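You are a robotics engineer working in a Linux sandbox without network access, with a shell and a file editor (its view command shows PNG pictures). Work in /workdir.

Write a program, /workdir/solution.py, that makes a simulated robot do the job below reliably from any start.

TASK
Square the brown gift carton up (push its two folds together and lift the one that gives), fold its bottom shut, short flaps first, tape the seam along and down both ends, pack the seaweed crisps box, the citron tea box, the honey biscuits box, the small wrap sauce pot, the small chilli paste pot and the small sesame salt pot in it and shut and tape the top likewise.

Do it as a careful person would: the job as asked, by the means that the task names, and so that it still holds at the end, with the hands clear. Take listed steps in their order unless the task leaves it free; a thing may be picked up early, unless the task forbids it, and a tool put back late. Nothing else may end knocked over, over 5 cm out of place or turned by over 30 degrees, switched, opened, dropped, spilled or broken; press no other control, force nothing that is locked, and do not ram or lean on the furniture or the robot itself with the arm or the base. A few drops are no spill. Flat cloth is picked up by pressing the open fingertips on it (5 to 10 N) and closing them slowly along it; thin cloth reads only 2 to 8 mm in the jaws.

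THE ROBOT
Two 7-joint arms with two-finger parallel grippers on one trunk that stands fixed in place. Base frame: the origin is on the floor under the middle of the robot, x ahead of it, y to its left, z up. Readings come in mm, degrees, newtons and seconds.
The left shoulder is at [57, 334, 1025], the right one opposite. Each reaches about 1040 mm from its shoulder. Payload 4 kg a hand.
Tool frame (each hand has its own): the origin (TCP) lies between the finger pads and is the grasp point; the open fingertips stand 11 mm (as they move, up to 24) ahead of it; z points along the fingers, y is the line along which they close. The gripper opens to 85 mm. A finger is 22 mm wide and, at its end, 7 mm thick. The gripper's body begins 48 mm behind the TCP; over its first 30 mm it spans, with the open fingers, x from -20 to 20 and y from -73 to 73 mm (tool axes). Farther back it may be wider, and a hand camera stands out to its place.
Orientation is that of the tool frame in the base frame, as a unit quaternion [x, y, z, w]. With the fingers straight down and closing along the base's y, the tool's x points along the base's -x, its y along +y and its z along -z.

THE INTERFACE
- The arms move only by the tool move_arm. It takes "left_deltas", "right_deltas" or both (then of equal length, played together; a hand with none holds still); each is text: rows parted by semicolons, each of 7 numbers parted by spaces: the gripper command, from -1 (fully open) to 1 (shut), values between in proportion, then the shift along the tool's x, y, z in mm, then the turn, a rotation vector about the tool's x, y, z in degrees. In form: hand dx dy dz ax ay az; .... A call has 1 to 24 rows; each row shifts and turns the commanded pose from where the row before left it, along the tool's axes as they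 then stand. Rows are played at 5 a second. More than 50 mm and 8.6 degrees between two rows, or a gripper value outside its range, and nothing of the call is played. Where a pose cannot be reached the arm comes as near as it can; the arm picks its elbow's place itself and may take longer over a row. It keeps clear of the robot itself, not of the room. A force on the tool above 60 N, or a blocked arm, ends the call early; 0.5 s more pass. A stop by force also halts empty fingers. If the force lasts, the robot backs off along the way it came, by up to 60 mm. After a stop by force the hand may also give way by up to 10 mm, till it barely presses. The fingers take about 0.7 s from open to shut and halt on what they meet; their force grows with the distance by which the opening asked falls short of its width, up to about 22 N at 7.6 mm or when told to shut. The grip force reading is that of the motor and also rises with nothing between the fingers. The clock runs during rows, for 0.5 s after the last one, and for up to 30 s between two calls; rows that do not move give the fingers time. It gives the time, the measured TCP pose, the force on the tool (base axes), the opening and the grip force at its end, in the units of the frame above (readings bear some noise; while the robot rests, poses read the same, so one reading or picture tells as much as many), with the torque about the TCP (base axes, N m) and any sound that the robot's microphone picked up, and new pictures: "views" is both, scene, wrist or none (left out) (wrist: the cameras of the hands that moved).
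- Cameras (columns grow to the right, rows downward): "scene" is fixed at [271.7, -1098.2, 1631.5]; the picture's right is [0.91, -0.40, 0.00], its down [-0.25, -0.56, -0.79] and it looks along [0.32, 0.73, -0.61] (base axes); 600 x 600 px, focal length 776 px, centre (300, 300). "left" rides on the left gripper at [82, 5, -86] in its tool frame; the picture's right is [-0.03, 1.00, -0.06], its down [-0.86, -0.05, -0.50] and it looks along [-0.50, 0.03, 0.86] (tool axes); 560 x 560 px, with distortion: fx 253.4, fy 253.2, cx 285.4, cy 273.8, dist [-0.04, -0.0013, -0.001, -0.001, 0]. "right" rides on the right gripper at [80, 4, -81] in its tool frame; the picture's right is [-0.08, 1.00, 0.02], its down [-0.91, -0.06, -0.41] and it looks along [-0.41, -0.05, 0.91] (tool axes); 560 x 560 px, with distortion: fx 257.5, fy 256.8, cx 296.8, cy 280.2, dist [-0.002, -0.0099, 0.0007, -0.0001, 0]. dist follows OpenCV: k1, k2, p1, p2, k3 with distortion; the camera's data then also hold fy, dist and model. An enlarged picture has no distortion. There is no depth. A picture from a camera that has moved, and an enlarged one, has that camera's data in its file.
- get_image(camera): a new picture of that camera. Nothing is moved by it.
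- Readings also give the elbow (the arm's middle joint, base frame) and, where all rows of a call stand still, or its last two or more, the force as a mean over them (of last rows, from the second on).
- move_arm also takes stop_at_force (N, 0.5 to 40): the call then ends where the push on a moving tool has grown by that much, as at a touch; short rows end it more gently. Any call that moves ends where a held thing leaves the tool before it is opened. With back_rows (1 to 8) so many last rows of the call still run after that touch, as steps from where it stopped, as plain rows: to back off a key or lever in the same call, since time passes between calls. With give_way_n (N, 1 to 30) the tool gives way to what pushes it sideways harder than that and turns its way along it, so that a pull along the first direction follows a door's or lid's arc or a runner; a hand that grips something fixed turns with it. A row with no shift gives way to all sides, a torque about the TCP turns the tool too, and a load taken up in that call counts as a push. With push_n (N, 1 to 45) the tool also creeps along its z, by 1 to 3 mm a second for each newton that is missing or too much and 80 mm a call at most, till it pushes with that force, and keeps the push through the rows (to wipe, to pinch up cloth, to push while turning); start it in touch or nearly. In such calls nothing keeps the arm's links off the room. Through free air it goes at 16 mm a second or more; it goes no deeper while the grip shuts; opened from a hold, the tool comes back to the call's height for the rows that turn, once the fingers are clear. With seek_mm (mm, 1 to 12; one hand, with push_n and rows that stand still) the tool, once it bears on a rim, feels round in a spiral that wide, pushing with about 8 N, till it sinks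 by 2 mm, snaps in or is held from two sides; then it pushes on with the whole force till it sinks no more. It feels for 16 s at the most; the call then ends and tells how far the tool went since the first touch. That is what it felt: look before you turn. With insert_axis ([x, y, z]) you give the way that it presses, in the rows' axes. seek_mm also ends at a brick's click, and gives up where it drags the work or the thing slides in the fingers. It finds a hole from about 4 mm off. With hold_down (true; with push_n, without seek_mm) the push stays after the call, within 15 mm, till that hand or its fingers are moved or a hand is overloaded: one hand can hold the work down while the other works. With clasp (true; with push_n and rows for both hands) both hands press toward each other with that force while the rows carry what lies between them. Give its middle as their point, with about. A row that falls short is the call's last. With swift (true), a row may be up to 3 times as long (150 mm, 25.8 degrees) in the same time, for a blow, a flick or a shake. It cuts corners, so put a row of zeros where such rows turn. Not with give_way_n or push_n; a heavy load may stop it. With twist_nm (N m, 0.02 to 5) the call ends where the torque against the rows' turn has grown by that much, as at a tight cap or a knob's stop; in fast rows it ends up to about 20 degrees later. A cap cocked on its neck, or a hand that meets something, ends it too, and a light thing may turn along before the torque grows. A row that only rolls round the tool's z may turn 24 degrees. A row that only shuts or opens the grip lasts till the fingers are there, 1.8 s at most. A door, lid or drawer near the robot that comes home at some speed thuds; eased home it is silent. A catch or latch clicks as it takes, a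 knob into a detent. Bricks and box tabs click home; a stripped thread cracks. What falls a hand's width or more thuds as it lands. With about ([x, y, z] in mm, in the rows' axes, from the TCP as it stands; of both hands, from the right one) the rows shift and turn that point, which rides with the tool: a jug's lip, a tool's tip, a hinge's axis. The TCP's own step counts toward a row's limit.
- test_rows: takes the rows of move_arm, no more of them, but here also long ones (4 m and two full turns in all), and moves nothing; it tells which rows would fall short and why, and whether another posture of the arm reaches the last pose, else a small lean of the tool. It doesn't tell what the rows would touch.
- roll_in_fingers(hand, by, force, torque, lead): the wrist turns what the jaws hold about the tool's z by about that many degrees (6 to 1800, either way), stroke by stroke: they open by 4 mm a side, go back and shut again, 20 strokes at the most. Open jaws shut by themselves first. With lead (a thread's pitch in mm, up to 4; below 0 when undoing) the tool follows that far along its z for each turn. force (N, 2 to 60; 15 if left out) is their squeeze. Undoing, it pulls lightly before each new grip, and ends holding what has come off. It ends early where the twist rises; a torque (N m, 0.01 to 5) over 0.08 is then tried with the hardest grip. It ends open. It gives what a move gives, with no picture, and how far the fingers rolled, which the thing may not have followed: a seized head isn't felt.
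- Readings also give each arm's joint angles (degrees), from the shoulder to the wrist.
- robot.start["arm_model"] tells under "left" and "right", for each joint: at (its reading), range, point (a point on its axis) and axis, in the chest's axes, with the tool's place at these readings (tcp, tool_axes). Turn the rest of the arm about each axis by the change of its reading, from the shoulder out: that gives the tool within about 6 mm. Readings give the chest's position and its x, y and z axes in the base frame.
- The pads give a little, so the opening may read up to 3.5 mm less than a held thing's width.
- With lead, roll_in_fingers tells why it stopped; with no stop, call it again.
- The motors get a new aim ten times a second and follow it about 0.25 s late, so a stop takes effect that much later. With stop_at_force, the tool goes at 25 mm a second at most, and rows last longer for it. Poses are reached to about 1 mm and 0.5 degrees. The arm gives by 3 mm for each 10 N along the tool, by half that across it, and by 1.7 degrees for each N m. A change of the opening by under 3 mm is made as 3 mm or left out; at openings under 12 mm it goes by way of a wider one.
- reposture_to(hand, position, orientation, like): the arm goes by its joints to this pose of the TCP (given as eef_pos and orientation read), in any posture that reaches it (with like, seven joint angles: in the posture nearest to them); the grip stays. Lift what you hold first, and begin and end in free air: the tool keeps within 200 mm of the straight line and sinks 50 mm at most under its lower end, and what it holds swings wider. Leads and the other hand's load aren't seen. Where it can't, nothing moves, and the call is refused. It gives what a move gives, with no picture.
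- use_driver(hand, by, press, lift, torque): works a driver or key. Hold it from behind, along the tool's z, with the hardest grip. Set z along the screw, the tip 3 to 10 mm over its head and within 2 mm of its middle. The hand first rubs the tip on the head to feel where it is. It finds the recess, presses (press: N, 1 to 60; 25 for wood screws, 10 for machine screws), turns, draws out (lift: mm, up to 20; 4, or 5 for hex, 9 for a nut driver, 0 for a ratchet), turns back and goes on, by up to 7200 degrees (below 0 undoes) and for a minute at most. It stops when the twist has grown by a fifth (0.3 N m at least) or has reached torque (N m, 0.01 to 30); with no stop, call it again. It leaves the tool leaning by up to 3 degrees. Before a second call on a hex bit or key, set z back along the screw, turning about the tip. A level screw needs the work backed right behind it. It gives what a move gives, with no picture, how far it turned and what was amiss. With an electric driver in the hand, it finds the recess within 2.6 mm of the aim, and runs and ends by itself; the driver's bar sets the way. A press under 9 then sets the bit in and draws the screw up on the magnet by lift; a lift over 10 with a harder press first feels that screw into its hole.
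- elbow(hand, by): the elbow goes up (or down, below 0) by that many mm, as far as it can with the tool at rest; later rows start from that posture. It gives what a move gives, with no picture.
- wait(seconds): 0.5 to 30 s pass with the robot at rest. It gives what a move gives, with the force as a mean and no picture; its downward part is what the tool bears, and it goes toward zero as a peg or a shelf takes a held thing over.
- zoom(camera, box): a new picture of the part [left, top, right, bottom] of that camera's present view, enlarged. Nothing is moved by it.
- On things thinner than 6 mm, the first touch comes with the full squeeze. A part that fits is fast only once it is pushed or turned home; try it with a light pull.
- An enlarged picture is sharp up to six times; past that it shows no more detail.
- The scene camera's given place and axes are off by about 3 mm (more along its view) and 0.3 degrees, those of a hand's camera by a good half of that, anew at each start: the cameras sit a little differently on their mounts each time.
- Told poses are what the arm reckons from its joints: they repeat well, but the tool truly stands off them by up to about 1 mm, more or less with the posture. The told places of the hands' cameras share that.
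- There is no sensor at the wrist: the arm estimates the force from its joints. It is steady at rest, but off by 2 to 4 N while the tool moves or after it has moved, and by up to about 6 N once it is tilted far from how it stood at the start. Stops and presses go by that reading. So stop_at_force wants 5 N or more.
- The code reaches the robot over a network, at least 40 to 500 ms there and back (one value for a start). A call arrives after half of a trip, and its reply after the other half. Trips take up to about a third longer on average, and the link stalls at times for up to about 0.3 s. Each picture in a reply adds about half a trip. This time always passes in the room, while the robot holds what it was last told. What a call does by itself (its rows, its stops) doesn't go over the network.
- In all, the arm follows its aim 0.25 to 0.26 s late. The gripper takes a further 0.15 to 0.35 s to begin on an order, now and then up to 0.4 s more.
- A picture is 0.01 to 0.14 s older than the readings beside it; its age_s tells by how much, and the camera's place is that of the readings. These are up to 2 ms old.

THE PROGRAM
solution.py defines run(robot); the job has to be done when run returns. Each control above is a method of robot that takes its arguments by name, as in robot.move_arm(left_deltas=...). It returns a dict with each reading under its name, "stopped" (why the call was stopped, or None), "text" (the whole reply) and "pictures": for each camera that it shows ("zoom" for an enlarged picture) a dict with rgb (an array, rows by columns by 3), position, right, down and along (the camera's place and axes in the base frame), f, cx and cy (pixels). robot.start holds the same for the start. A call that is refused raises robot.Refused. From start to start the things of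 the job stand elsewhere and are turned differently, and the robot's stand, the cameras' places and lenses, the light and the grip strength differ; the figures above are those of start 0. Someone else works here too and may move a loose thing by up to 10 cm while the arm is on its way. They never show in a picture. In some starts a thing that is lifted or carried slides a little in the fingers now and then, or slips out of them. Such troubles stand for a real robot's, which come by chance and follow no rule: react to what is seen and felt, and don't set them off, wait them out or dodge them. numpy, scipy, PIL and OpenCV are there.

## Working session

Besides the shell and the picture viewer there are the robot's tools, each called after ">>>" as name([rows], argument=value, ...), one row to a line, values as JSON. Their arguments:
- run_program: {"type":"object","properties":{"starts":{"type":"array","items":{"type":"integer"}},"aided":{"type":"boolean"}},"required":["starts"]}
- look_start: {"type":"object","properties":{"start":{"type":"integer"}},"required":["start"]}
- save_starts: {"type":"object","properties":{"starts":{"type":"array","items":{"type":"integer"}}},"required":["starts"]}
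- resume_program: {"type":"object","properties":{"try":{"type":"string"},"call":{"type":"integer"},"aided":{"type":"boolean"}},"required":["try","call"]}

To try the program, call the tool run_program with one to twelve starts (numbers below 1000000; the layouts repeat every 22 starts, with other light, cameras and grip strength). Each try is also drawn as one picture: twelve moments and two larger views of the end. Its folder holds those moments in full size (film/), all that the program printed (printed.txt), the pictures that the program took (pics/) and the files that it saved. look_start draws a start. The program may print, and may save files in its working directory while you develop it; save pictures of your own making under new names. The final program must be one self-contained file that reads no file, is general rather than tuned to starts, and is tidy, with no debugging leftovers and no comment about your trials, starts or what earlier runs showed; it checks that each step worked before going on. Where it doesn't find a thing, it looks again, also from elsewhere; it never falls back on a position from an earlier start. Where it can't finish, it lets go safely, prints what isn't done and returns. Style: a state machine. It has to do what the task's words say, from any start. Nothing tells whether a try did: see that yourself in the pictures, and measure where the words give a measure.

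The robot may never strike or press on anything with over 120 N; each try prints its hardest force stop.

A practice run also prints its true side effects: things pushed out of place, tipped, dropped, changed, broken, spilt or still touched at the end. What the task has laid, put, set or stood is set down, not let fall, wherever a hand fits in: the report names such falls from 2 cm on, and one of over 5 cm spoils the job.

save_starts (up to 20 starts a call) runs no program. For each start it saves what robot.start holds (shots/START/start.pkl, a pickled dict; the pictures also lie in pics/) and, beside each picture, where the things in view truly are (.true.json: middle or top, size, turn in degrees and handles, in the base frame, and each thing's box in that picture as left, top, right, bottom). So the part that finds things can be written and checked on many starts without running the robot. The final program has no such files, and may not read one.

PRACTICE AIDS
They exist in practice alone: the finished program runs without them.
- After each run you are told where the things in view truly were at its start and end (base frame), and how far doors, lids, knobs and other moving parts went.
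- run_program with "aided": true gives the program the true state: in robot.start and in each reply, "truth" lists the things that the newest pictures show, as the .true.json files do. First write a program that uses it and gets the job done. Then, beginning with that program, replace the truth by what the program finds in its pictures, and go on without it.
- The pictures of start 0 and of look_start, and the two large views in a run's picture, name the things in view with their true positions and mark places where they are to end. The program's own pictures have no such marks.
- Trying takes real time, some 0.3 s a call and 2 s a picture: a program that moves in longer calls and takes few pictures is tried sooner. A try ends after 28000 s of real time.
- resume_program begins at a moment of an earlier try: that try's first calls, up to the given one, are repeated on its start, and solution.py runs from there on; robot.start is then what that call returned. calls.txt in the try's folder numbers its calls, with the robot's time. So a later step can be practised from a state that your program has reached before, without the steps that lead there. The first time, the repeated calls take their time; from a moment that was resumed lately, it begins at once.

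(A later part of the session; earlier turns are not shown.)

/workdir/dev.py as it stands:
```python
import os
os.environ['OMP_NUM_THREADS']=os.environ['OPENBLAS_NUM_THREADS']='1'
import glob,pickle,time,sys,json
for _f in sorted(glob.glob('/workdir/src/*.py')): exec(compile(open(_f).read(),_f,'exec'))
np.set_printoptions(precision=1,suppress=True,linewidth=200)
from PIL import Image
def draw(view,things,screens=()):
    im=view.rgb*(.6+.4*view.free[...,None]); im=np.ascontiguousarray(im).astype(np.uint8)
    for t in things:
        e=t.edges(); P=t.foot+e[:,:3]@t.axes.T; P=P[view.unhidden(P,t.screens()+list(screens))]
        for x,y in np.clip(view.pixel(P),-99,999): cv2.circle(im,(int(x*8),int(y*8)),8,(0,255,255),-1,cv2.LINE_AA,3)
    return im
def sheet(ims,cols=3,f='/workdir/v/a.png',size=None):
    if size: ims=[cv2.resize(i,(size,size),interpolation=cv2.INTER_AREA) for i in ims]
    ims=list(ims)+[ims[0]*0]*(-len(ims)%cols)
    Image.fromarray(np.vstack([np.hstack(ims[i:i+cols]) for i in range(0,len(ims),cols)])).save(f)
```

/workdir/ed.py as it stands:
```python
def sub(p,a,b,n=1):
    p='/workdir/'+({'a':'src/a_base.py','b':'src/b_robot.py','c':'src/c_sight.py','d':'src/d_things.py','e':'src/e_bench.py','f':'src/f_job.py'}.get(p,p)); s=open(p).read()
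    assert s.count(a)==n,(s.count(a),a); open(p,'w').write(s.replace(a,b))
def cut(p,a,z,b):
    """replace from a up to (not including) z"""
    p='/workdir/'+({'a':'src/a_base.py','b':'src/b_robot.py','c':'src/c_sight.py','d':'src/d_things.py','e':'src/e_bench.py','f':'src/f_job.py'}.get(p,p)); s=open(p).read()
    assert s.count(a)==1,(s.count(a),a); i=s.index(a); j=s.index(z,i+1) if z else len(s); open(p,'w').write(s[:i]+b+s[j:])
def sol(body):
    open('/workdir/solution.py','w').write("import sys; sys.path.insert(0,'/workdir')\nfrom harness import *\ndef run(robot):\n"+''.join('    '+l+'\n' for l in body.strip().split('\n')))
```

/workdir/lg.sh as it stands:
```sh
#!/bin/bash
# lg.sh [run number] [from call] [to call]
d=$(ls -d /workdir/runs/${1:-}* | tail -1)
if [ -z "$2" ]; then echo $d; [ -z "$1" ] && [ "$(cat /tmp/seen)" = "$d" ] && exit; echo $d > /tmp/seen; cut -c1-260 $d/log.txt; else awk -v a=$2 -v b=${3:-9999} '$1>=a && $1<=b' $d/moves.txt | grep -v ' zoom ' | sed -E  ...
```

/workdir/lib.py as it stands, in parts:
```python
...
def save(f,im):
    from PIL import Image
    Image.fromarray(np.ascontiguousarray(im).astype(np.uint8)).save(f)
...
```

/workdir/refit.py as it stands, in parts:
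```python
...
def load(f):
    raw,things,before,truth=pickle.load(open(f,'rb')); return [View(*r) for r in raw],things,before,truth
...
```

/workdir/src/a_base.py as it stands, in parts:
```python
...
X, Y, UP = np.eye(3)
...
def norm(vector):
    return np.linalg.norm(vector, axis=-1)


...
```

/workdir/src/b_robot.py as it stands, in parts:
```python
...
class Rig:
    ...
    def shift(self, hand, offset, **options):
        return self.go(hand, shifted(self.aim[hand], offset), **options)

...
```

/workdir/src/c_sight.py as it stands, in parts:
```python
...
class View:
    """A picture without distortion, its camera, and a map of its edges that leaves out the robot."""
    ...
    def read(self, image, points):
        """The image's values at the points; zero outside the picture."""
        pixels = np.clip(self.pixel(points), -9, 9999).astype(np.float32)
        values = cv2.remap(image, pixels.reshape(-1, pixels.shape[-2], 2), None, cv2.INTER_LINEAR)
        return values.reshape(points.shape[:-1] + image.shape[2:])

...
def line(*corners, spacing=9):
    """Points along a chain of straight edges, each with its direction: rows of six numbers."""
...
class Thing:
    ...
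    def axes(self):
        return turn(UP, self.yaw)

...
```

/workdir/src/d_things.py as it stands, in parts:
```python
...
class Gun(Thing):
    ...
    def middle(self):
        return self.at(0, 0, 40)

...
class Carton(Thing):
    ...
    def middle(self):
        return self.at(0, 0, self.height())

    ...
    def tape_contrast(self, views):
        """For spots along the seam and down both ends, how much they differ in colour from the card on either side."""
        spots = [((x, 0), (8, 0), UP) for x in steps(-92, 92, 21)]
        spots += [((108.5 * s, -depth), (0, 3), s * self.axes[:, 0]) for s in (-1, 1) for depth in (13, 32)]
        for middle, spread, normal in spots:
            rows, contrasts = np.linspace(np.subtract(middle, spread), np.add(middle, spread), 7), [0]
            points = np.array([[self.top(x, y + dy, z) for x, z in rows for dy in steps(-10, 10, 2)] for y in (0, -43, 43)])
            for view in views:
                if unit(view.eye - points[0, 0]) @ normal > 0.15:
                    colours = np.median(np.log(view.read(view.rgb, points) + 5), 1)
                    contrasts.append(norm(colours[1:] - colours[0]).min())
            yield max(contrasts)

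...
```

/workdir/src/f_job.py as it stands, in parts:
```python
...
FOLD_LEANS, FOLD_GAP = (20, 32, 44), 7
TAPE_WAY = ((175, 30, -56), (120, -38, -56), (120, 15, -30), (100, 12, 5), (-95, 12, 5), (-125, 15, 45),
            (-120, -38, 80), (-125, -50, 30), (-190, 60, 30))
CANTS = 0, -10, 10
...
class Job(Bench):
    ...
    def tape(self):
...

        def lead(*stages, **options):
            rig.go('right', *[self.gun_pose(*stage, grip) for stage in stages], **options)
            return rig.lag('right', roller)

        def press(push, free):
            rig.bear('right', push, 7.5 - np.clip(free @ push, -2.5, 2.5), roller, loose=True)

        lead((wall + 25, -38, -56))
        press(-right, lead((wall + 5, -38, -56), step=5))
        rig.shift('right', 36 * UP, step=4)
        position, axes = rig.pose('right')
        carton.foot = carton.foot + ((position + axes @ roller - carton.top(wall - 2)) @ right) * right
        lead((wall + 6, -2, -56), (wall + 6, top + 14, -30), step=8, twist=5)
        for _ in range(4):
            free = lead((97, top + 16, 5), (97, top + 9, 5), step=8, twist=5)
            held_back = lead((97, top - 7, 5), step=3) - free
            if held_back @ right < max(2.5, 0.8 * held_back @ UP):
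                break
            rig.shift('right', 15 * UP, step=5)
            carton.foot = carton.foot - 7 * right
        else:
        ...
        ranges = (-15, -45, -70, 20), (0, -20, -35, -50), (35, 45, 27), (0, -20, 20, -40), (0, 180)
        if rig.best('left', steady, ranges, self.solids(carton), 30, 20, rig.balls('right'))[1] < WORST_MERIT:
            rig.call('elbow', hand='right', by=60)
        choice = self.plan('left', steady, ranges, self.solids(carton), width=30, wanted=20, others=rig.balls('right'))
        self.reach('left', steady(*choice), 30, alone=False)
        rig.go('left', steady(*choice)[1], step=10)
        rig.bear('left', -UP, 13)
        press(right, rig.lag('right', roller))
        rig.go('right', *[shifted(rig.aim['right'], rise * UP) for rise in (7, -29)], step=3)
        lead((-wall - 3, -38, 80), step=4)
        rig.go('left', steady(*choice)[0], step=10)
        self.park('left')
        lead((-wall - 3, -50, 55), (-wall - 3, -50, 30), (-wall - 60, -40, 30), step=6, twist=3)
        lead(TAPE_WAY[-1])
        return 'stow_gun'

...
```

```bash
cd /workdir && sed -n '/^252/,$p' runs/064_start27/log.txt | cut -c1-170; ./py -c "
from dev import *
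ims=[np.array(Image.open('runs/064_start27/o_%s.jpg'%n)) for n in ('277_locate','285_confirm')]
Image.fromarray(np.vstack(ims)).resize((1000,1000)).save('v/a.png')"
```

```text
252 CHECK_TAPE t=672 real=1057
256 ROLL_OVER t=680 real=1065
   265 confirm carton [681. -159.1 729.7] -79.8 s=0.21 l=90 r=90 n=90 f=90 c=89 err [15.5 4.4 -1.3] bb=90.3 fb=90.3 lb=90 rb=90 lw=87.6 rw=87.6
271 INSPECT t=721 real=1109
   277 locate carton [672.4 -153.5 729.7] -85.0 s=0.47 l=4 n=-5 c=92 err [2.4 2. -1.3] bb=90.2 fb=90.2 lb=90 lw=87.6
277 ROLL_OVER t=732 real=1122
   285 confirm carton [671.2 -153.2 729.7] -81.7 s=0.13 l=4 n=-5 c=92 err [1.2 2.3 -0.8] fb=90.2 lb=90 lw=87.6 rw=87.6
FAILED 285 Trouble('the carton is not where it was') roll_over:247 carry:286 g:51 confirm:124
285 !ROLL_OVER t=756 real=1143
286 INSPECT t=760 real=1146
   293 locate carton [671.6 -153.3 729.7] -85.0 s=0.45 l=6 n=-8 f=-4 c=92 err [1.6 2.2 -1.3] bb=90.2 fb=90.2 lb=90 lw=87.6
293 ROLL_OVER t=777 real=1161
   300 confirm carton [683.9 -162.9 729.7] -89.6 s=0.10 l=6 n=-8 f=-4 c=92 err [13.9 -7.4 -0.8] fb=90.2 lb=90 lw=87.6 rw=87.6
FAILED 300 Trouble('the carton is not where it was') roll_over:247 carry:286 g:51 confirm:124
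300 !ROLL_OVER t=796 real=1179
301 INSPECT t=800 real=1181
   308 locate carton [671.9 -153.4 729.7] -84.9 s=0.46 l=6 n=-7 f=-4 c=92 err [1.9 2.1 -1.3] bb=90.2 fb=90.2 lb=90 lw=87.6
308 ROLL_OVER t=816 real=1196
   315 confirm carton [672.9 -157.7 729.7] -96.0 s=0.13 l=6 n=-7 f=-4 c=92 err [2.9 -2.2 -0.8] fb=90.2 lb=90 lw=87.6 rw=87.6
FAILED 315 Trouble('the carton is not where it was') roll_over:247 carry:286 g:51 confirm:124
315 !ROLL_OVER t=835 real=1212
316 INSPECT t=839 real=1214
   323 locate carton [671.8 -153.4 729.7] -84.9 s=0.45 l=6 n=-7 f=-3 c=92 err [1.8 2.1 -1.3] bb=90.2 fb=90.2 lb=90 lw=87.6
323 ROLL_OVER t=855 real=1228
323 ROLL_OVER t=855 real=1228
```

View /workdir/v/a.png

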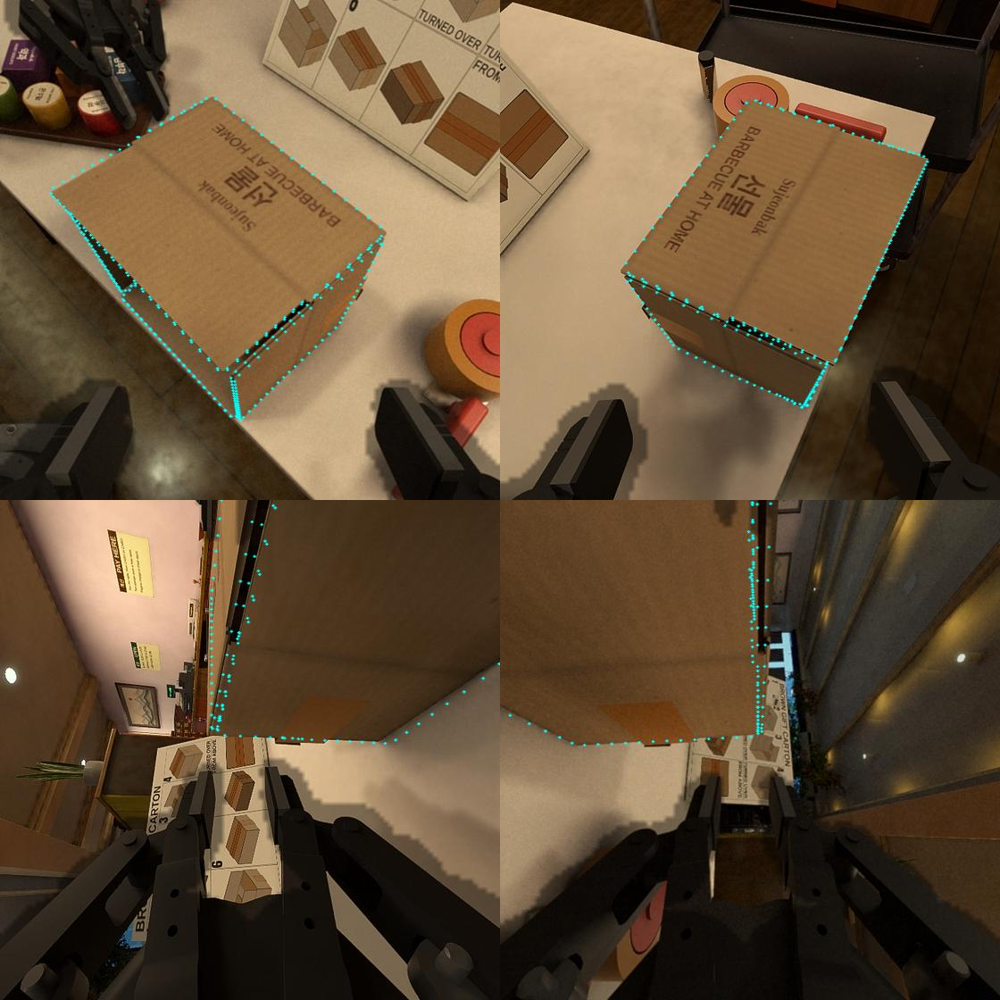

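```bash
cd /workdir && ./lg.sh 064_start27 130 168 | cut -c1-150; ./py -c "
from dev import *
ims=[np.array(Image.open('runs/064_start27/o_%s.jpg'%n)) for n in ('186_check_tape',)]
Image.fromarray(np.vstack(ims)).save('v/a.png')"
```

```text
130 move take_gun:435 r p[745.4 -426.1 868.5] lag[0.5 -0.8 -0.8] F[-0.1 -0.4 -5.1] w22.1/21.8 
131 repo tape:442 r p[889.9 -192.2 1165.7] lag F[0.8 1.2 -5.1] w22.1/21.4 
132 repo tape:442 r p[701.2 -493.3 1002.7] lag F[0.7 2. -4.3] w22.1/21.8 
134 move lead:447 r p[694.9 -465.9 938.7] lag[0.3 -0.8 -0.2] F[-0.2 1.6 -4.4] w22.1/21.4 
135 move lead:447 r p[692.8 -445.7 939.5] lag[0. -0.5 0.6] F[0.4 -1. -5.1] w22.1/21.9 
136 move press:451 r p[692. -438.6 938.9] lag[-0.1 -0.8 -0.] F[-0.7 0.1 -4.5] w22.1/22.3 
137 move press:451 r p[691.4 -437.2 939.6] lag[-0. -6.6 0.7] F[0.8 -6.5 -4.5] w22.1/21.6 heard: rip 
138 move tape:455 r p[691.1 -434.9 973.3] lag[-0.3 -4.3 -1.6] F[-1. -4.1 -6.6] w22.4/21.6 heard: rip 
139 move lead:447 r p[688.2 -394.8 1068.1] lag[0.1 -0.1 -0.4] F[0.1 1.3 -4.8] w22.1/21.9 
140 move lead:447 r p[676.1 -263.4 1104.8] lag[0.1 0.9 -0.8] F[-0.1 0.4 -3.8] w22.1/22.0 
141 move lead:447 r p[676.5 -264.4 1095.8] lag[0.5 -0.1 6.2] F[-0.7 0.5 5.5] w22.1/21.9 heard: rip 
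142 move tape:468 r p[676. -255.5 1095.6] lag[1. -1.2 6.] F[-0.2 -0.9 4.3] w22.1/21.8 
143 move tape:470 r p[668.5 -161.9 1095.7] lag[2.2 -1.4 6.1] F[-0.4 -1.2 4.8] w22.1/22.2 heard: rip, rip, rip 
144 move tape:470 r p[666.9 -146.1 1095.7] lag[2. -1.3 6.1] F[1. -0.9 5.4] w22.1/22.0 heard: rip 
145 move tape:473 l p[660.5 -71.7 965.1] lag[0.3 0.3 0.3] F[-1.8 0.1 -0.7] w85.0/0.1 
146 repo tape:474 l p[440.4 525.3 1085.2] lag F[-0.1 -1.2 -0.7] w85.0/0.0 
147 move tape:476 r p[660.7 -71.5 1095.7] lag[2.8 -1.4 6.1] F[0.7 -0.3 6.3] w22.1/21.9 heard: rip, rip 
148 move lead:447 r p[645. 85.6 1057.9] lag[1.6 -0.9 -1.] F[0.5 0.3 -3.8] w22.1/22.2 
149 move lead:447 r p[639.4 146.1 957.5] lag[1.6 -0.9 -0.7] F[1.4 1.2 -4.] w22.1/21.9 
150 move tape:487 l p[440. 525.9 1085.] lag[-0.2 0.5 0.1] F[0.7 -0.2 -1.] w29.9/0.0 
151 repo tape:487 l p[797.4 51.5 1166.] lag F[1.1 0. -1.2] w29.9/0.2 
152 repo tape:487 l p[656.5 -127.2 998.5] lag F[0.2 -2.2 -1.5] w29.9/0.0 
153 move tape:488 l p[655.9 -127.7 931.9] lag[0.1 0.5 0.5] F[-1.1 -0.7 -1.6] w29.9/0.0 
154 move tape:489 l p[657.3 -128.4 929.7] lag[1.5 -0.2 10.8] F[-2.5 1. 9.8] w30.3/0.6 
155 move tape:489 l p[657.8 -128.4 929.6] lag[2. -0.2 12.9] F[-2.6 1.8 12.1] w30.3/1.6 
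156 move press:451 r p[639.6 138.8 957.3] lag[1.2 -0.7 -0.9] F[0.6 1.5 -3.6] w22.1/21.4 
157 move press:451 r p[640.4 131.3 957.5] lag[1.3 -0.8 -0.7] F[0.1 2.7 -3.9] w22.1/22.0 
158 move press:451 r p[639.2 128. 957.7] lag[-0.6 3.4 -0.5] F[0.5 7.3 -3.] w22.1/21.8 heard: rip 
159 move press:451 r p[639.6 126.7 957.9] lag[-0.5 4.6 -0.3] F[0.1 7.9 -3.9] w22.1/21.9 
160 move press:451 r p[639.6 125.5 958.1] lag[-0.6 4.7 -0.1] F[0.8 8.7 -3.9] w22.1/21.6 
161 move tape:491 r p[640.3 123.8 928.7] lag[0.1 3. -0.5] F[-0.4 4.8 -1.4] w22.4/22.1 heard: rip, rip 
162 move lead:447 r p[639.9 141.1 926.3] lag[1.7 -0.9 -0.9] F[0.1 0.1 -3.9] w22.4/21.8 
163 move tape:493 l p[655.7 -128.8 998.3] lag[-0.1 -0.6 -0.1] F[-0.2 -1.3 0.8] w29.9/0.1 
164 repo tape:494 l p[730.6 -16.6 1012.7] lag F[0.8 0. -1.] w29.9/0.0 
165 repo tape:494 l p[439.5 523.5 1084.9] lag F[0.3 -0.7 -1.8] w29.9/0.0 
166 move lead:447 r p[648.8 41.5 1016.4] lag[1.4 -1.3 -1.9] F[0.5 1.7 -4.8] w22.1/21.8 
167 move lead:447 r p[645.2 88.7 1033.] lag[2.2 -1.4 -1.3] F[1.1 0.7 -4.6] w22.1/22.2 
168 move lead:447 r p[643.6 98.2 1133.] lag[1.4 -1.3 -1.3] F[0.5 0.5 -4.1] w22.1/21.6 heard: snap 
```

View /workdir/v/a.png

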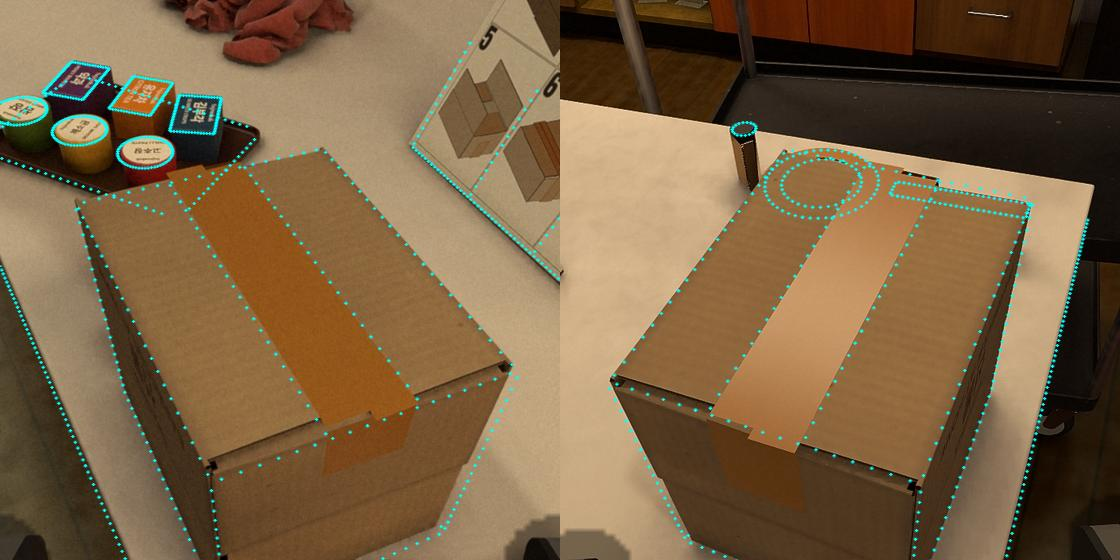

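```bash
cd /workdir && grep -E "locate|confirm" runs/064_start27/log.txt | cut -c1-150 | sed -n 1,16p; cat sealed.py; for r in 064 056; do grep -h "locate carton.*n=90 f=90" runs/${r}*/log.txt | sed -E 's/.*(s=[0-9.]+).*(c=[0-9]+) err (\[[^]]*\]).*/\1 \2 \3/' | tr '\n' ';'; done
```

```text
   16 confirm flat carton [688. -105.8 725.7] -75.3 s=0.38 err [0.3 0.5 -5.3]
   36 locate carton [692.3 -114.6 729.7] -75.2 s=0.52 c=24 err [2.8 0.9 -2.2] lw=24.3
   45 confirm carton [686.8 -116.5 729.7] -75.3 s=0.40 c=24 err [-2.7 -1. -2.2] rw=24.3
   62 locate carton [674.5 -45.3 729.7] -74.8 s=0.49 l=2 n=3 c=88 err [2. 1.7 -1.4] lw=87.8
   69 confirm carton [673.9 -48.2 729.7] -72.2 s=0.15 l=2 n=3 c=88 err [1.4 -1.2 -1.9] lw=87.8 rw=87.8
   83 locate carton [668.1 -154.3 729.7] -84.6 s=0.41 c=89 err [3.1 1.2 -1.3] lw=89.7 rw=89.7
   89 confirm carton [667.9 -157.5 729.7] -84.6 s=0.38 c=89 err [2.9 -2. -1.3] lw=89.7 rw=89.7
   98 confirm carton [668. -152. 729.7] -84.8 s=0.31 l=90 r=90 c=89 err [2.5 -0.5 -1.3] lb=90.9 rb=91.2 lw=88.3 rw=88.3
   125 confirm tape gun [775.1 -404.3 729.7] 7.0 s=0.47 err [-2.9 -0.3 -1.3] -0
   181 locate carton [670. -159.4 729.7] -85.4 s=0.44 l=90 r=90 n=90 f=90 c=89 err [2.5 -1.9 -1.3] bb=90.3 fb=90.3 lb=90 rb=90 lw=87.6 rw=87.6
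   193 confirm tape gun [774. -403.6 729.7] 6.4 s=0.48 err [-3. 0.4 -1.3] -1
   252 locate carton [667.8 -165.3 729.7] -84.8 s=0.43 l=90 r=90 n=90 f=90 c=89 err [2.3 -1.8 -1.3] bb=90.3 fb=90.3 lb=90 rb=90 lw=87.6 rw=87.6
   265 confirm carton [681. -159.1 729.7] -79.8 s=0.21 l=90 r=90 n=90 f=90 c=89 err [15.5 4.4 -1.3] bb=90.3 fb=90.3 lb=90 rb=90 lw=87.6 rw=87.6
   277 locate carton [672.4 -153.5 729.7] -85.0 s=0.47 l=4 n=-5 c=92 err [2.4 2. -1.3] bb=90.2 fb=90.2 lb=90 lw=87.6
   285 confirm carton [671.2 -153.2 729.7] -81.7 s=0.13 l=4 n=-5 c=92 err [1.2 2.3 -0.8] fb=90.2 lb=90 lw=87.6 rw=87.6
FAILED 285 Trouble('the carton is not where it was') roll_over:247 carry:286 g:51 confirm:124
from dev import *
import harness
for f in sorted(glob.glob('runs/05[24]*/v_*_locate.pkl')):
    raw,things,before,T=pickle.load(open(f,'rb'))
    if isinstance(before,list) and any(getattr(b,'sealed',0) for b in before):
        V=[View(*r) for r in raw[:2]]; harness.TRUTH.update(T); harness.FRESH[:]=list(T); o=[]
        for s in before:
            s.seek(V,110,s.SWING); s.refine(V); o.append('%s %.2f %s c%.0f'%(s.sealed,s.score,harness.error(s).split(']')[0],s.angle['corner']))
        print(f[5:22],*o,flush=True)
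s=0.45 c=88 [1.1 0.7 -2.2];s=0.47 c=92 [1.1 0.7 -2.2];s=0.44 c=89 [2.5 -1.9 -1.3];s=0.43 c=89 [2.3 -1.8 -1.3];s=0.40 c=88 [0.2 -1.5 -1.3];s=0.42 c=91 [2.4 0.8 -1.3];s=0.46 c=88 [1.7 -3.2 -2.3];s=0.45 c=92 [2.5 -3.3 -2.3];s=0.44 c=89 [-0.5 -1.2 -2.2];s=0.46 c=92 [-0.6 -0.7 -2.2];s=0.44 c=88 [2.7 -0.2 -1.2];s=0.45 c=92 [2.3 -0.2 -1.2];s=0.44 c=87 [1.2 -0.9 -2.];s=0.42 c=92 [0.9 1.7 -2.];s=0.45 c=89 [1.5 -3.8 -2.2];s=0.45 c=92 [1.4 -1.8 -2.2];s=0.43 c=89 [0.9 0.8 -1.2];s=0.41 c=90 [1.4 4.1 -1.2];s=0.28 c=90 [2.6 0.3 -2.1];s=0.28 c=91 [2.5 -1.1 -2.1];s=0.40 c=90 [0.8 -2. -2.];s=0.34 c=88 [2.3 0.8 -2.3];s=0.31 c=93 [1.8 1.1 -2.3];s=0.32 c=93 [2. -0.1 -2.3];s=0.43 c=90 [0. -3. -1.8];s=0.45 c=90 [-0.8 -2.6 -1.8];
```

View /workdir/runs/064_start27/o_181_locate.jpg

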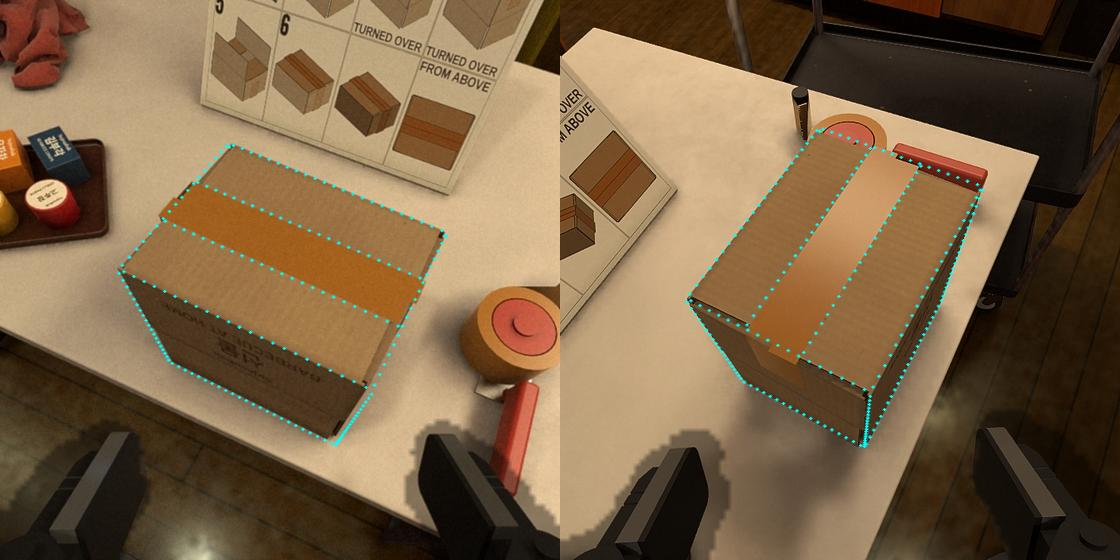

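```bash
cd /workdir && cat > tc.py <<'EOF'
from dev import *
for f in sorted(glob.glob('runs/0%s*/v_*_check_tape.pkl'%sys.argv[1])):
    raw,things,before,T=pickle.load(open(f,'rb')); c=[t for t in things if isinstance(t,Carton)][0]
    V=[View(*r) for r in raw[-2:]]
    print(f[5:22],' '.join('%2.0f'%(100*x) for x in c.tape_contrast(V)))
EOF
./py tc.py 64; ./py tc.py 56
```

```text
064_start26/v_211 53 51 42 47 48 52 54 57 62 61 40 35 43 43
064_start26/v_554 51 50 43 46 45 50 57 59 60 61 39 36 34 32
064_start27/v_186 75 75 77 75 73 76 76 78 80 78 50 44 51  7
064_start27/v_256 71 73 76 75 76 77 76 77 81 79 44 45 50 38
064_start28/v_189 113 112 107 108 115 113 122 127 138 135 88 76 65 68
064_start28/v_518 115 111 99 111 123 128 134 140 139 149 91 86 66 76
064_start30/v_228 77 82 83 82 84 84 84 86 88 88 40 37 79 71
064_start30/v_526 74 75 78 79 80 81 84 87 84 89 48 48 48 41
064_start31/v_196 50 54 53 47 53 46 57 60 64 65 46 38 45 47
064_start31/v_506 49 49 47 46 49 46 60 62 63 65 42 42 33 28
064_start34/v_290 88 92 94 97 98 100 101 104 107 114 71 80 64 60
064_start34/v_643 90 91 91 93 99 103 106 110 105 116 81 70 75 64
064_start36/v_214 88 72 72 74 82 107 114 119 117 117 64 62 82 82
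064_start36/v_546 85 68 71 75 90 110 116 118 114 120 73 69 67 60
064_start40/v_187 69 71 54 53 55 66 74 79 81 80 45 45 54 51
064_start40/v_558 67 61 43 58 74 75 78 79 80 83 60 57 49 41
056_start32/v_208 61 64 66 67 68 70 73 75 77 79 67 64 60 58
056_start32/v_496 61 61 61 63 66 68 75 75 76 79 67 58 52 45
056_start33/v_234 60 62 54 63 53 65 69 74 76 78 44 39 42 48
056_start33/v_541 62 61 52 60 55 67 73 73 76 78 42 41 55 52
056_start43/v_203 74 77 74 57 70 66 76 78 83 83 44 39 69 68
056_start45/v_223 50 51 52 39 53 48 58 62 67 68 67 61 39 42
056_start45/v_479 55 51 41 37 51 51 64 67 68 71  2  3 42 38
056_start45/v_551 55 49 38 33 50 54 64 65 68 72 64 55 41 38
056_start60/v_219 84 85 80 81 82 83 87 91 95 97 59 45 63 53
056_start60/v_525 82 80 77 74 78 80 88 88 90 94 53 46 70 63
```

```bash
cd /workdir && ./lg.sh 064_start27 202 210 | cut -c1-150; grep grip runs/064_start27/log.txt; ./py -c "
from dev import *
ims=[pickle.load(open('runs/064_start27/v_%s_check_tape.pkl'%n,'rb'))[0][-2][0]['rgb'][330:560,190:530] for n in (186,256)]
Image.fromarray(np.hstack(ims)).resize((1360,460)).save('v/a.png')"
```

```text
202 move lead:447 r p[693. -470.9 938.4] lag[0.4 -0.2 -0.5] F[-0.4 2. -3.4] w22.1/21.5 
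203 move lead:447 r p[691.1 -451.3 938.7] lag[0.1 -0.6 -0.2] F[0.1 -0.5 -3.6] w22.1/21.6 
204 move press:451 r p[690.4 -443.5 938.6] lag[-0. -0.3 -0.3] F[-0.6 0.2 -5.] w22.1/20.6 
205 move press:451 r p[689.8 -441.7 939.1] lag[0. -6.3 0.2] F[0.4 -6.2 -4.] w22.1/22.1 heard: rip 
206 move tape:455 r p[689.8 -440.1 974.3] lag[0. -4.7 -0.6] F[-0.6 -3.8 -6.8] w22.4/21.4 heard: rip 
207 move lead:447 r p[686.5 -400.3 1068.5] lag[-0.4 -0.5 0.1] F[-0.5 1.1 -5.2] w22.1/22.0 
208 move lead:447 r p[676.9 -269.7 1105.2] lag[0.5 -0.2 -0.1] F[-0.1 0.2 -3.3] w22.1/21.8 
209 move lead:447 r p[677.1 -270.5 1095.8] lag[0.7 -1. 6.5] F[-0.6 0.4 5.9] w22.1/21.0 heard: rip 
210 move tape:468 r p[676.6 -261.5 1096.] lag[1. -2. 6.7] F[0.4 -1.1 4.4] w22.1/22.0 
   133 grip [2.9 2.2 -3.8 0. 1.6 0.1] s=0.71 true [-0.5 0.8 29.1] 0.6
   201 grip [2.7 2.3 -3.9 0. 1.3 -0.] s=0.68 true [0.1 0.9 28.4] 0.8
```

View /workdir/v/a.png

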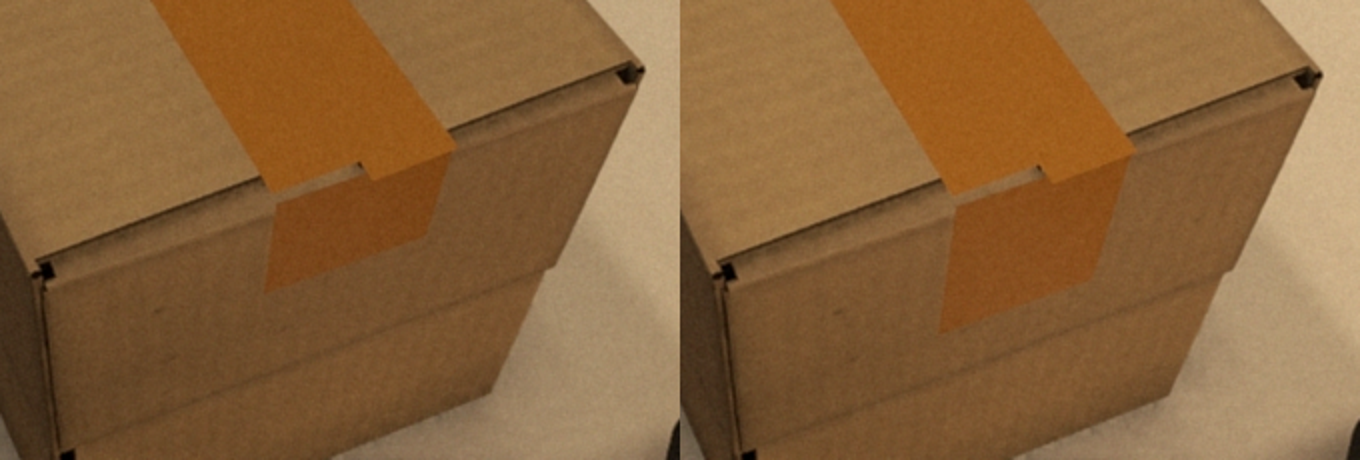

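```bash
cd /workdir && cat > tl.py <<'EOF'
from dev import *
for f in sorted(sum([glob.glob('runs/0%s*/v_*_check_tape.pkl'%a) for a in sys.argv[1:]],[])):
    raw,things,before,T=pickle.load(open(f,'rb')); c=[t for t in things if isinstance(t,Carton)][0]
    V=[View(*r) for r in raw[-2:]]; o=[]
    if 'carton left wall' in T and 'carton right wall' in T: c.foot=c.foot+(np.array(T['carton left wall']['centre'])+T['carton right wall']['centre'])/2-c.middle(); o.append('T')
    for v,s in zip(V,(1,-1)):
        D=np.arange(6,70); P=np.array([[[c.top(108.5*s,y+dy,-d) for dy in range(-8,9,2)] for y in(0,-43,43)] for d in D])
        col=np.median(np.log(v.read(v.rgb,P.reshape(len(D)*3,-1,3))+5),1).reshape(len(D),3,3); k=norm(col[:,1:]-col[:,:1]).min(1)
        on=D[k>0.5*np.median(k[4:14])]; o.append('%s %d..%d'%('RL'[s<0],on[0],on[np.argmax(np.diff(on,append=999)>3)]))
    print(f[5:22],*o)
EOF
./py tl.py 64 56
```

```text
056_start32/v_208 T R 6..58 L 6..67
056_start32/v_496 T R 6..69 L 6..69
056_start33/v_234 T R 6..43 L 6..66
056_start33/v_541 R 6..39 L 6..69
056_start43/v_203 T R 6..62 L 6..55
056_start45/v_223 T R 6..55 L 6..62
056_start45/v_479 T R 6..69 L 6..69
056_start45/v_551 T R 6..69 L 6..69
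056_start60/v_219 T R 6..66 L 6..56
056_start60/v_525 T R 6..69 L 6..69
064_start26/v_211 T R 6..59 L 6..65
064_start26/v_554 T R 6..69 L 6..69
064_start27/v_186 T R 6..33 L 6..59
064_start27/v_256 T R 6..52 L 6..61
064_start28/v_189 T R 6..53 L 6..58
064_start28/v_518 T R 6..69 L 6..69
064_start30/v_228 T R 6..60 L 6..57
064_start30/v_526 T R 6..69 L 6..69
064_start31/v_196 T R 6..60 L 6..64
064_start31/v_506 T R 6..69 L 6..69
064_start34/v_290 T R 6..36 L 6..61
064_start34/v_643 T R 6..69 L 6..69
064_start36/v_214 T R 6..56 L 6..39
064_start36/v_546 T R 6..69 L 6..69
064_start40/v_187 T R 6..60 L 6..58
064_start40/v_558 T R 6..69 L 6..69
```

```bash
cd /workdir && cat > tw.py <<'EOF'
from dev import *
ims=[]
for f in sorted(sum([glob.glob('runs/0%s*/v_*_check_tape.pkl'%a) for a in sys.argv[1:]],[])):
    raw,things,before,T=pickle.load(open(f,'rb')); c=[t for t in things if isinstance(t,Carton)][0]
    V=[View(*r) for r in raw[-2:]]; o=[]
    if 'carton left wall' in T and 'carton right wall' in T: c.foot=c.foot+(np.array(T['carton left wall']['centre'])+T['carton right wall']['centre'])/2-c.middle()
    for v,s in zip(V,(1,-1)):
        yy,dd=np.meshgrid(np.arange(-40,40,.5),np.arange(-10,100,.5)); P=c.top(108.5*s)+yy[...,None]*c.axes[:,1]-dd[...,None]*UP
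        im=np.ascontiguousarray(v.read(v.rgb,P)); im=np.clip(im*110/im.mean(),0,255).astype(np.uint8)
        for d in range(0,100,20): cv2.line(im,(0,20+2*d),(8,20+2*d),(0,255,255))
        cv2.putText(im,f[14:16]+' '+f[19:22]+' '+'RL'[s<0],(20,12),0,.45,(255,255,255)); ims.append(im)
sheet(ims,8)
EOF
./py tw.py 64
```

```text
(no output)
```

View /workdir/v/a.png

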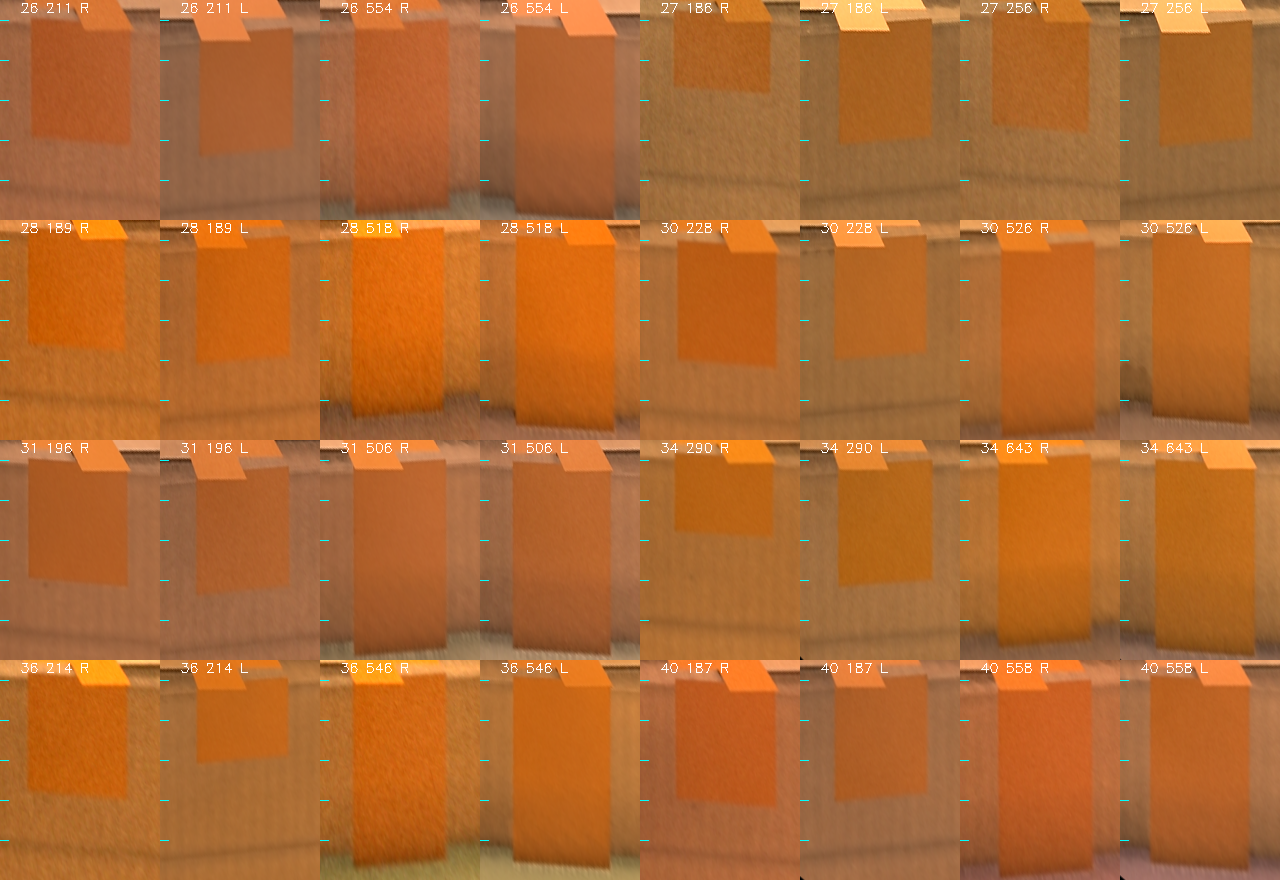

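```bash
cd /workdir && cat > e1.py <<'EOF'
from ed import *
sub('f',"""TAPE_WAY = ((175, 30, -56), (120, -38, -56),""","""TAPE_WAY = ((175, 30, -52), (120, -46, -52),""")
sub('f',"(-120, -38, 80), (-125, -50, 30)","(-120, -48, 80), (-125, -52, 30)")
sub('f',"""        lead((wall + 25, -38, -56))
        press(-right, lead((wall + 5, -38, -56), step=5))
        rig.shift('right', 36 * UP, step=4)""","""        lead((wall + 25, -46, -52))
        press(-right, lead((wall + 5, -46, -52), step=5))
        rig.shift('right', 44 * UP, step=4)""")
sub('f',"lead((wall + 6, -2, -56),","lead((wall + 6, -2, -52),")
sub('f',"for rise in (7, -29)], step=3)","for rise in (7, -41)], step=3)")
sub('f',"lead((-wall - 3, -38, 80), step=4)","lead((-wall - 3, -48, 80), step=4)")
sub('f',"lead((-wall - 3, -50, 55), (-wall - 3, -50, 30),","lead((-wall - 3, -52, 55), (-wall - 3, -52, 30),")
sub('d',"(0, 3), s * self.axes[:, 0]) for s in (-1, 1) for depth in (13, 32)]","(0, 2), s * self.axes[:, 0]) for s in (-1, 1) for depth in (12, 28, 47)]")
EOF
python3 e1.py; Q=1 ./lg.sh 064_start34 60 68; grep -n "REFUSED" runs/064_start34/log.txt | head; sed -n '/^103 /,/^121 /p;/^179 /,/^215 /p;/^529 /,/^576 /p' runs/064_start34/log.txt | cut -c1-160
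```

```text
60 move square_up:211 r p[527.3 -398.6 967.6] lag[0.5 0.3 0.] F[-2.1 -1.5 3.4] w0.0/24.0 q[-84 49 -77 115 9 24 60] 
61 repo square_up:211 r p[515.1 -466.3 933.6] lag F[-2.7 -0.4 1.5] w0.0/24.1 q[-84 43 -66 115 3 23 54] 
62 repo square_up:211 r p[710.5 -487.8 885.6] lag F[-0.5 -2.2 2.4] w0.0/24.7 q[-28 50 2 71 -45 57 -22] 
63 repo square_up:211 r p[733.7 -474.6 900.2] lag F[-1.7 -1.9 4.] w0.0/24.4 q[-23 50 9 67 -50 60 -28] 
64 move square_up:214 l p[580.6 -84.3 967.9] lag[0. -0.5 0.3] F[0.3 -0.2 2.2] w0.0/24.6 q[37 32 12 101 93 -29 -76] 
65 repo square_up:214 l p[495.5 -231.1 836.9] lag F[-1. 0.5 0.8] w0.0/24.1 q[97 66 54 87 -3 14 -145] 
66 move square_up:214 l p[482.5 -236.8 830.9] lag[0.4 0.1 0.3] F[0.7 0.4 1.7] w0.0/24.8 q[97 65 50 86 13 17 -165] 
67 move square_up:214 l p[479.5 -238.7 829.9] lag[19.9 8.5 10.1] F[-0.1 0.1 1.6] w0.0/23.7 q[97 66 50 85 12 18 -165] 
68 move inspect:63 r p[733.6 -474.6 900.2] lag[-0.1 -0.1 0.] F[-1.5 -2. 4.3] w84.7/0.1 q[-23 50 9 68 -50 60 -28] 
13:   REFUSED reposture_to left it found no way there; nothing moved
14:   REFUSED reposture_to left it found no way there; nothing moved
15:   REFUSED reposture_to left it found no way there; nothing moved
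41:   REFUSED reposture_to right it found no way there; nothing moved
45:   REFUSED reposture_to right it found no way there; nothing moved
54:   REFUSED reposture_to right it found no way there; nothing moved
84:   REFUSED reposture_to right it found no way there; nothing moved
85:   REFUSED reposture_to right it found no way there; nothing moved
103 ROLL_OVER t=254 real=331
   112 confirm carton [587.8 -222. 735.8] -75.3 s=0.21 n=-6 f=-2 c=87 err [-80.7 -21. -1.3] lw=87.5 rw=87.5
FAILED 112 Trouble('the carton is not where it was') roll_over:247 carry:286 g:51 confirm:124
112 !ROLL_OVER t=279 real=355
112 INSPECT t=279 real=355
   121 locate carton [671. -200.4 735.8] -74.9 s=0.45 r=3 n=-4 f=-2 c=87 err [2.5 0.6 -1.3] lw=87.5
121 ROLL_OVER t=298 real=373
179 TAKE_GUN t=431 real=552
   183 confirm tape gun [746.4 -534.6 735.8] -5.0 s=0.59 err [-1.6 0.4 -1.2] 0
188 TAPE t=455 real=591
   REFUSED reposture_to right it found no way there; nothing moved
   192 grip [4. 0. -4.2 0. 4.5 -0.1] s=0.15 true [-1.4 1. -15.] 28.5
FAILED 192 Trouble('the tape gun has turned too far in the fingers') tape:443 sg:108 seen_grip:97
192 !TAPE t=466 real=614
   REFUSED reposture_to right it found no way there; nothing moved
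203 FETCH_GUN t=498 real=658
   210 locate tape gun [760. -539.6 735.8] -4.4 s=0.49 
210 INSPECT t=513 real=674
   215 locate carton [658.9 -246. 735.8] -90.4 s=0.42 l=90 r=90 n=50 f=52 c=88 bb=52.5 fb=52.3 lb=88.7 rb=88.7 lw=88
215 PRESS_FLAPS t=527 real=688
529 TAKE_GUN t=1218 real=1570
   532 confirm tape gun [762.1 -536.8 735.8] -4.6 s=0.59 
537 TAPE t=1241 real=1614
   538 tape:442 heard: thud
FAILED 538 Trouble('the right hand has lost what it held') tape:442 reach:62 approach:293 travel:334 heed:184
538 !TAPE t=1244 real=1622
540 FETCH_GUN t=1249 real=1628
   545 locate tape gun [923.6 -651.8 735.8] 6.4 s=0.47 
   548 confirm tape gun [919. -648.1 735.8] 6.1 s=0.57 err [-1. 0.9 -1.2] 0
FAILED 553 Trouble('stopped in row 12 (right hand): the arm was blocked; the commanded pose is now the measured one') fetch_gun:521 shift:196 go:193 move:170 he
553 !FETCH_GUN t=1284 real=1660
560 FETCH_GUN t=1307 real=1693
   566 locate tape gun [760.1 -542.2 735.8] -6.7 s=0.51 err [0.1 -2.2 -1.2] 0
566 INSPECT t=1322 real=1709
   570 locate carton [654.1 -239.3 735.8] -90.8 s=0.43 l=90 r=90 n=50 f=52 c=92 err [3.1 0.2 -1.2] lb=89.7 rb=89.7 bt=52.3 ft=52.5 lt=88.7 rt=88.7 lw=88.1
570 PRESS_FLAPS t=1334 real=1721
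576 TAKE_GUN t=1352 real=1739
```

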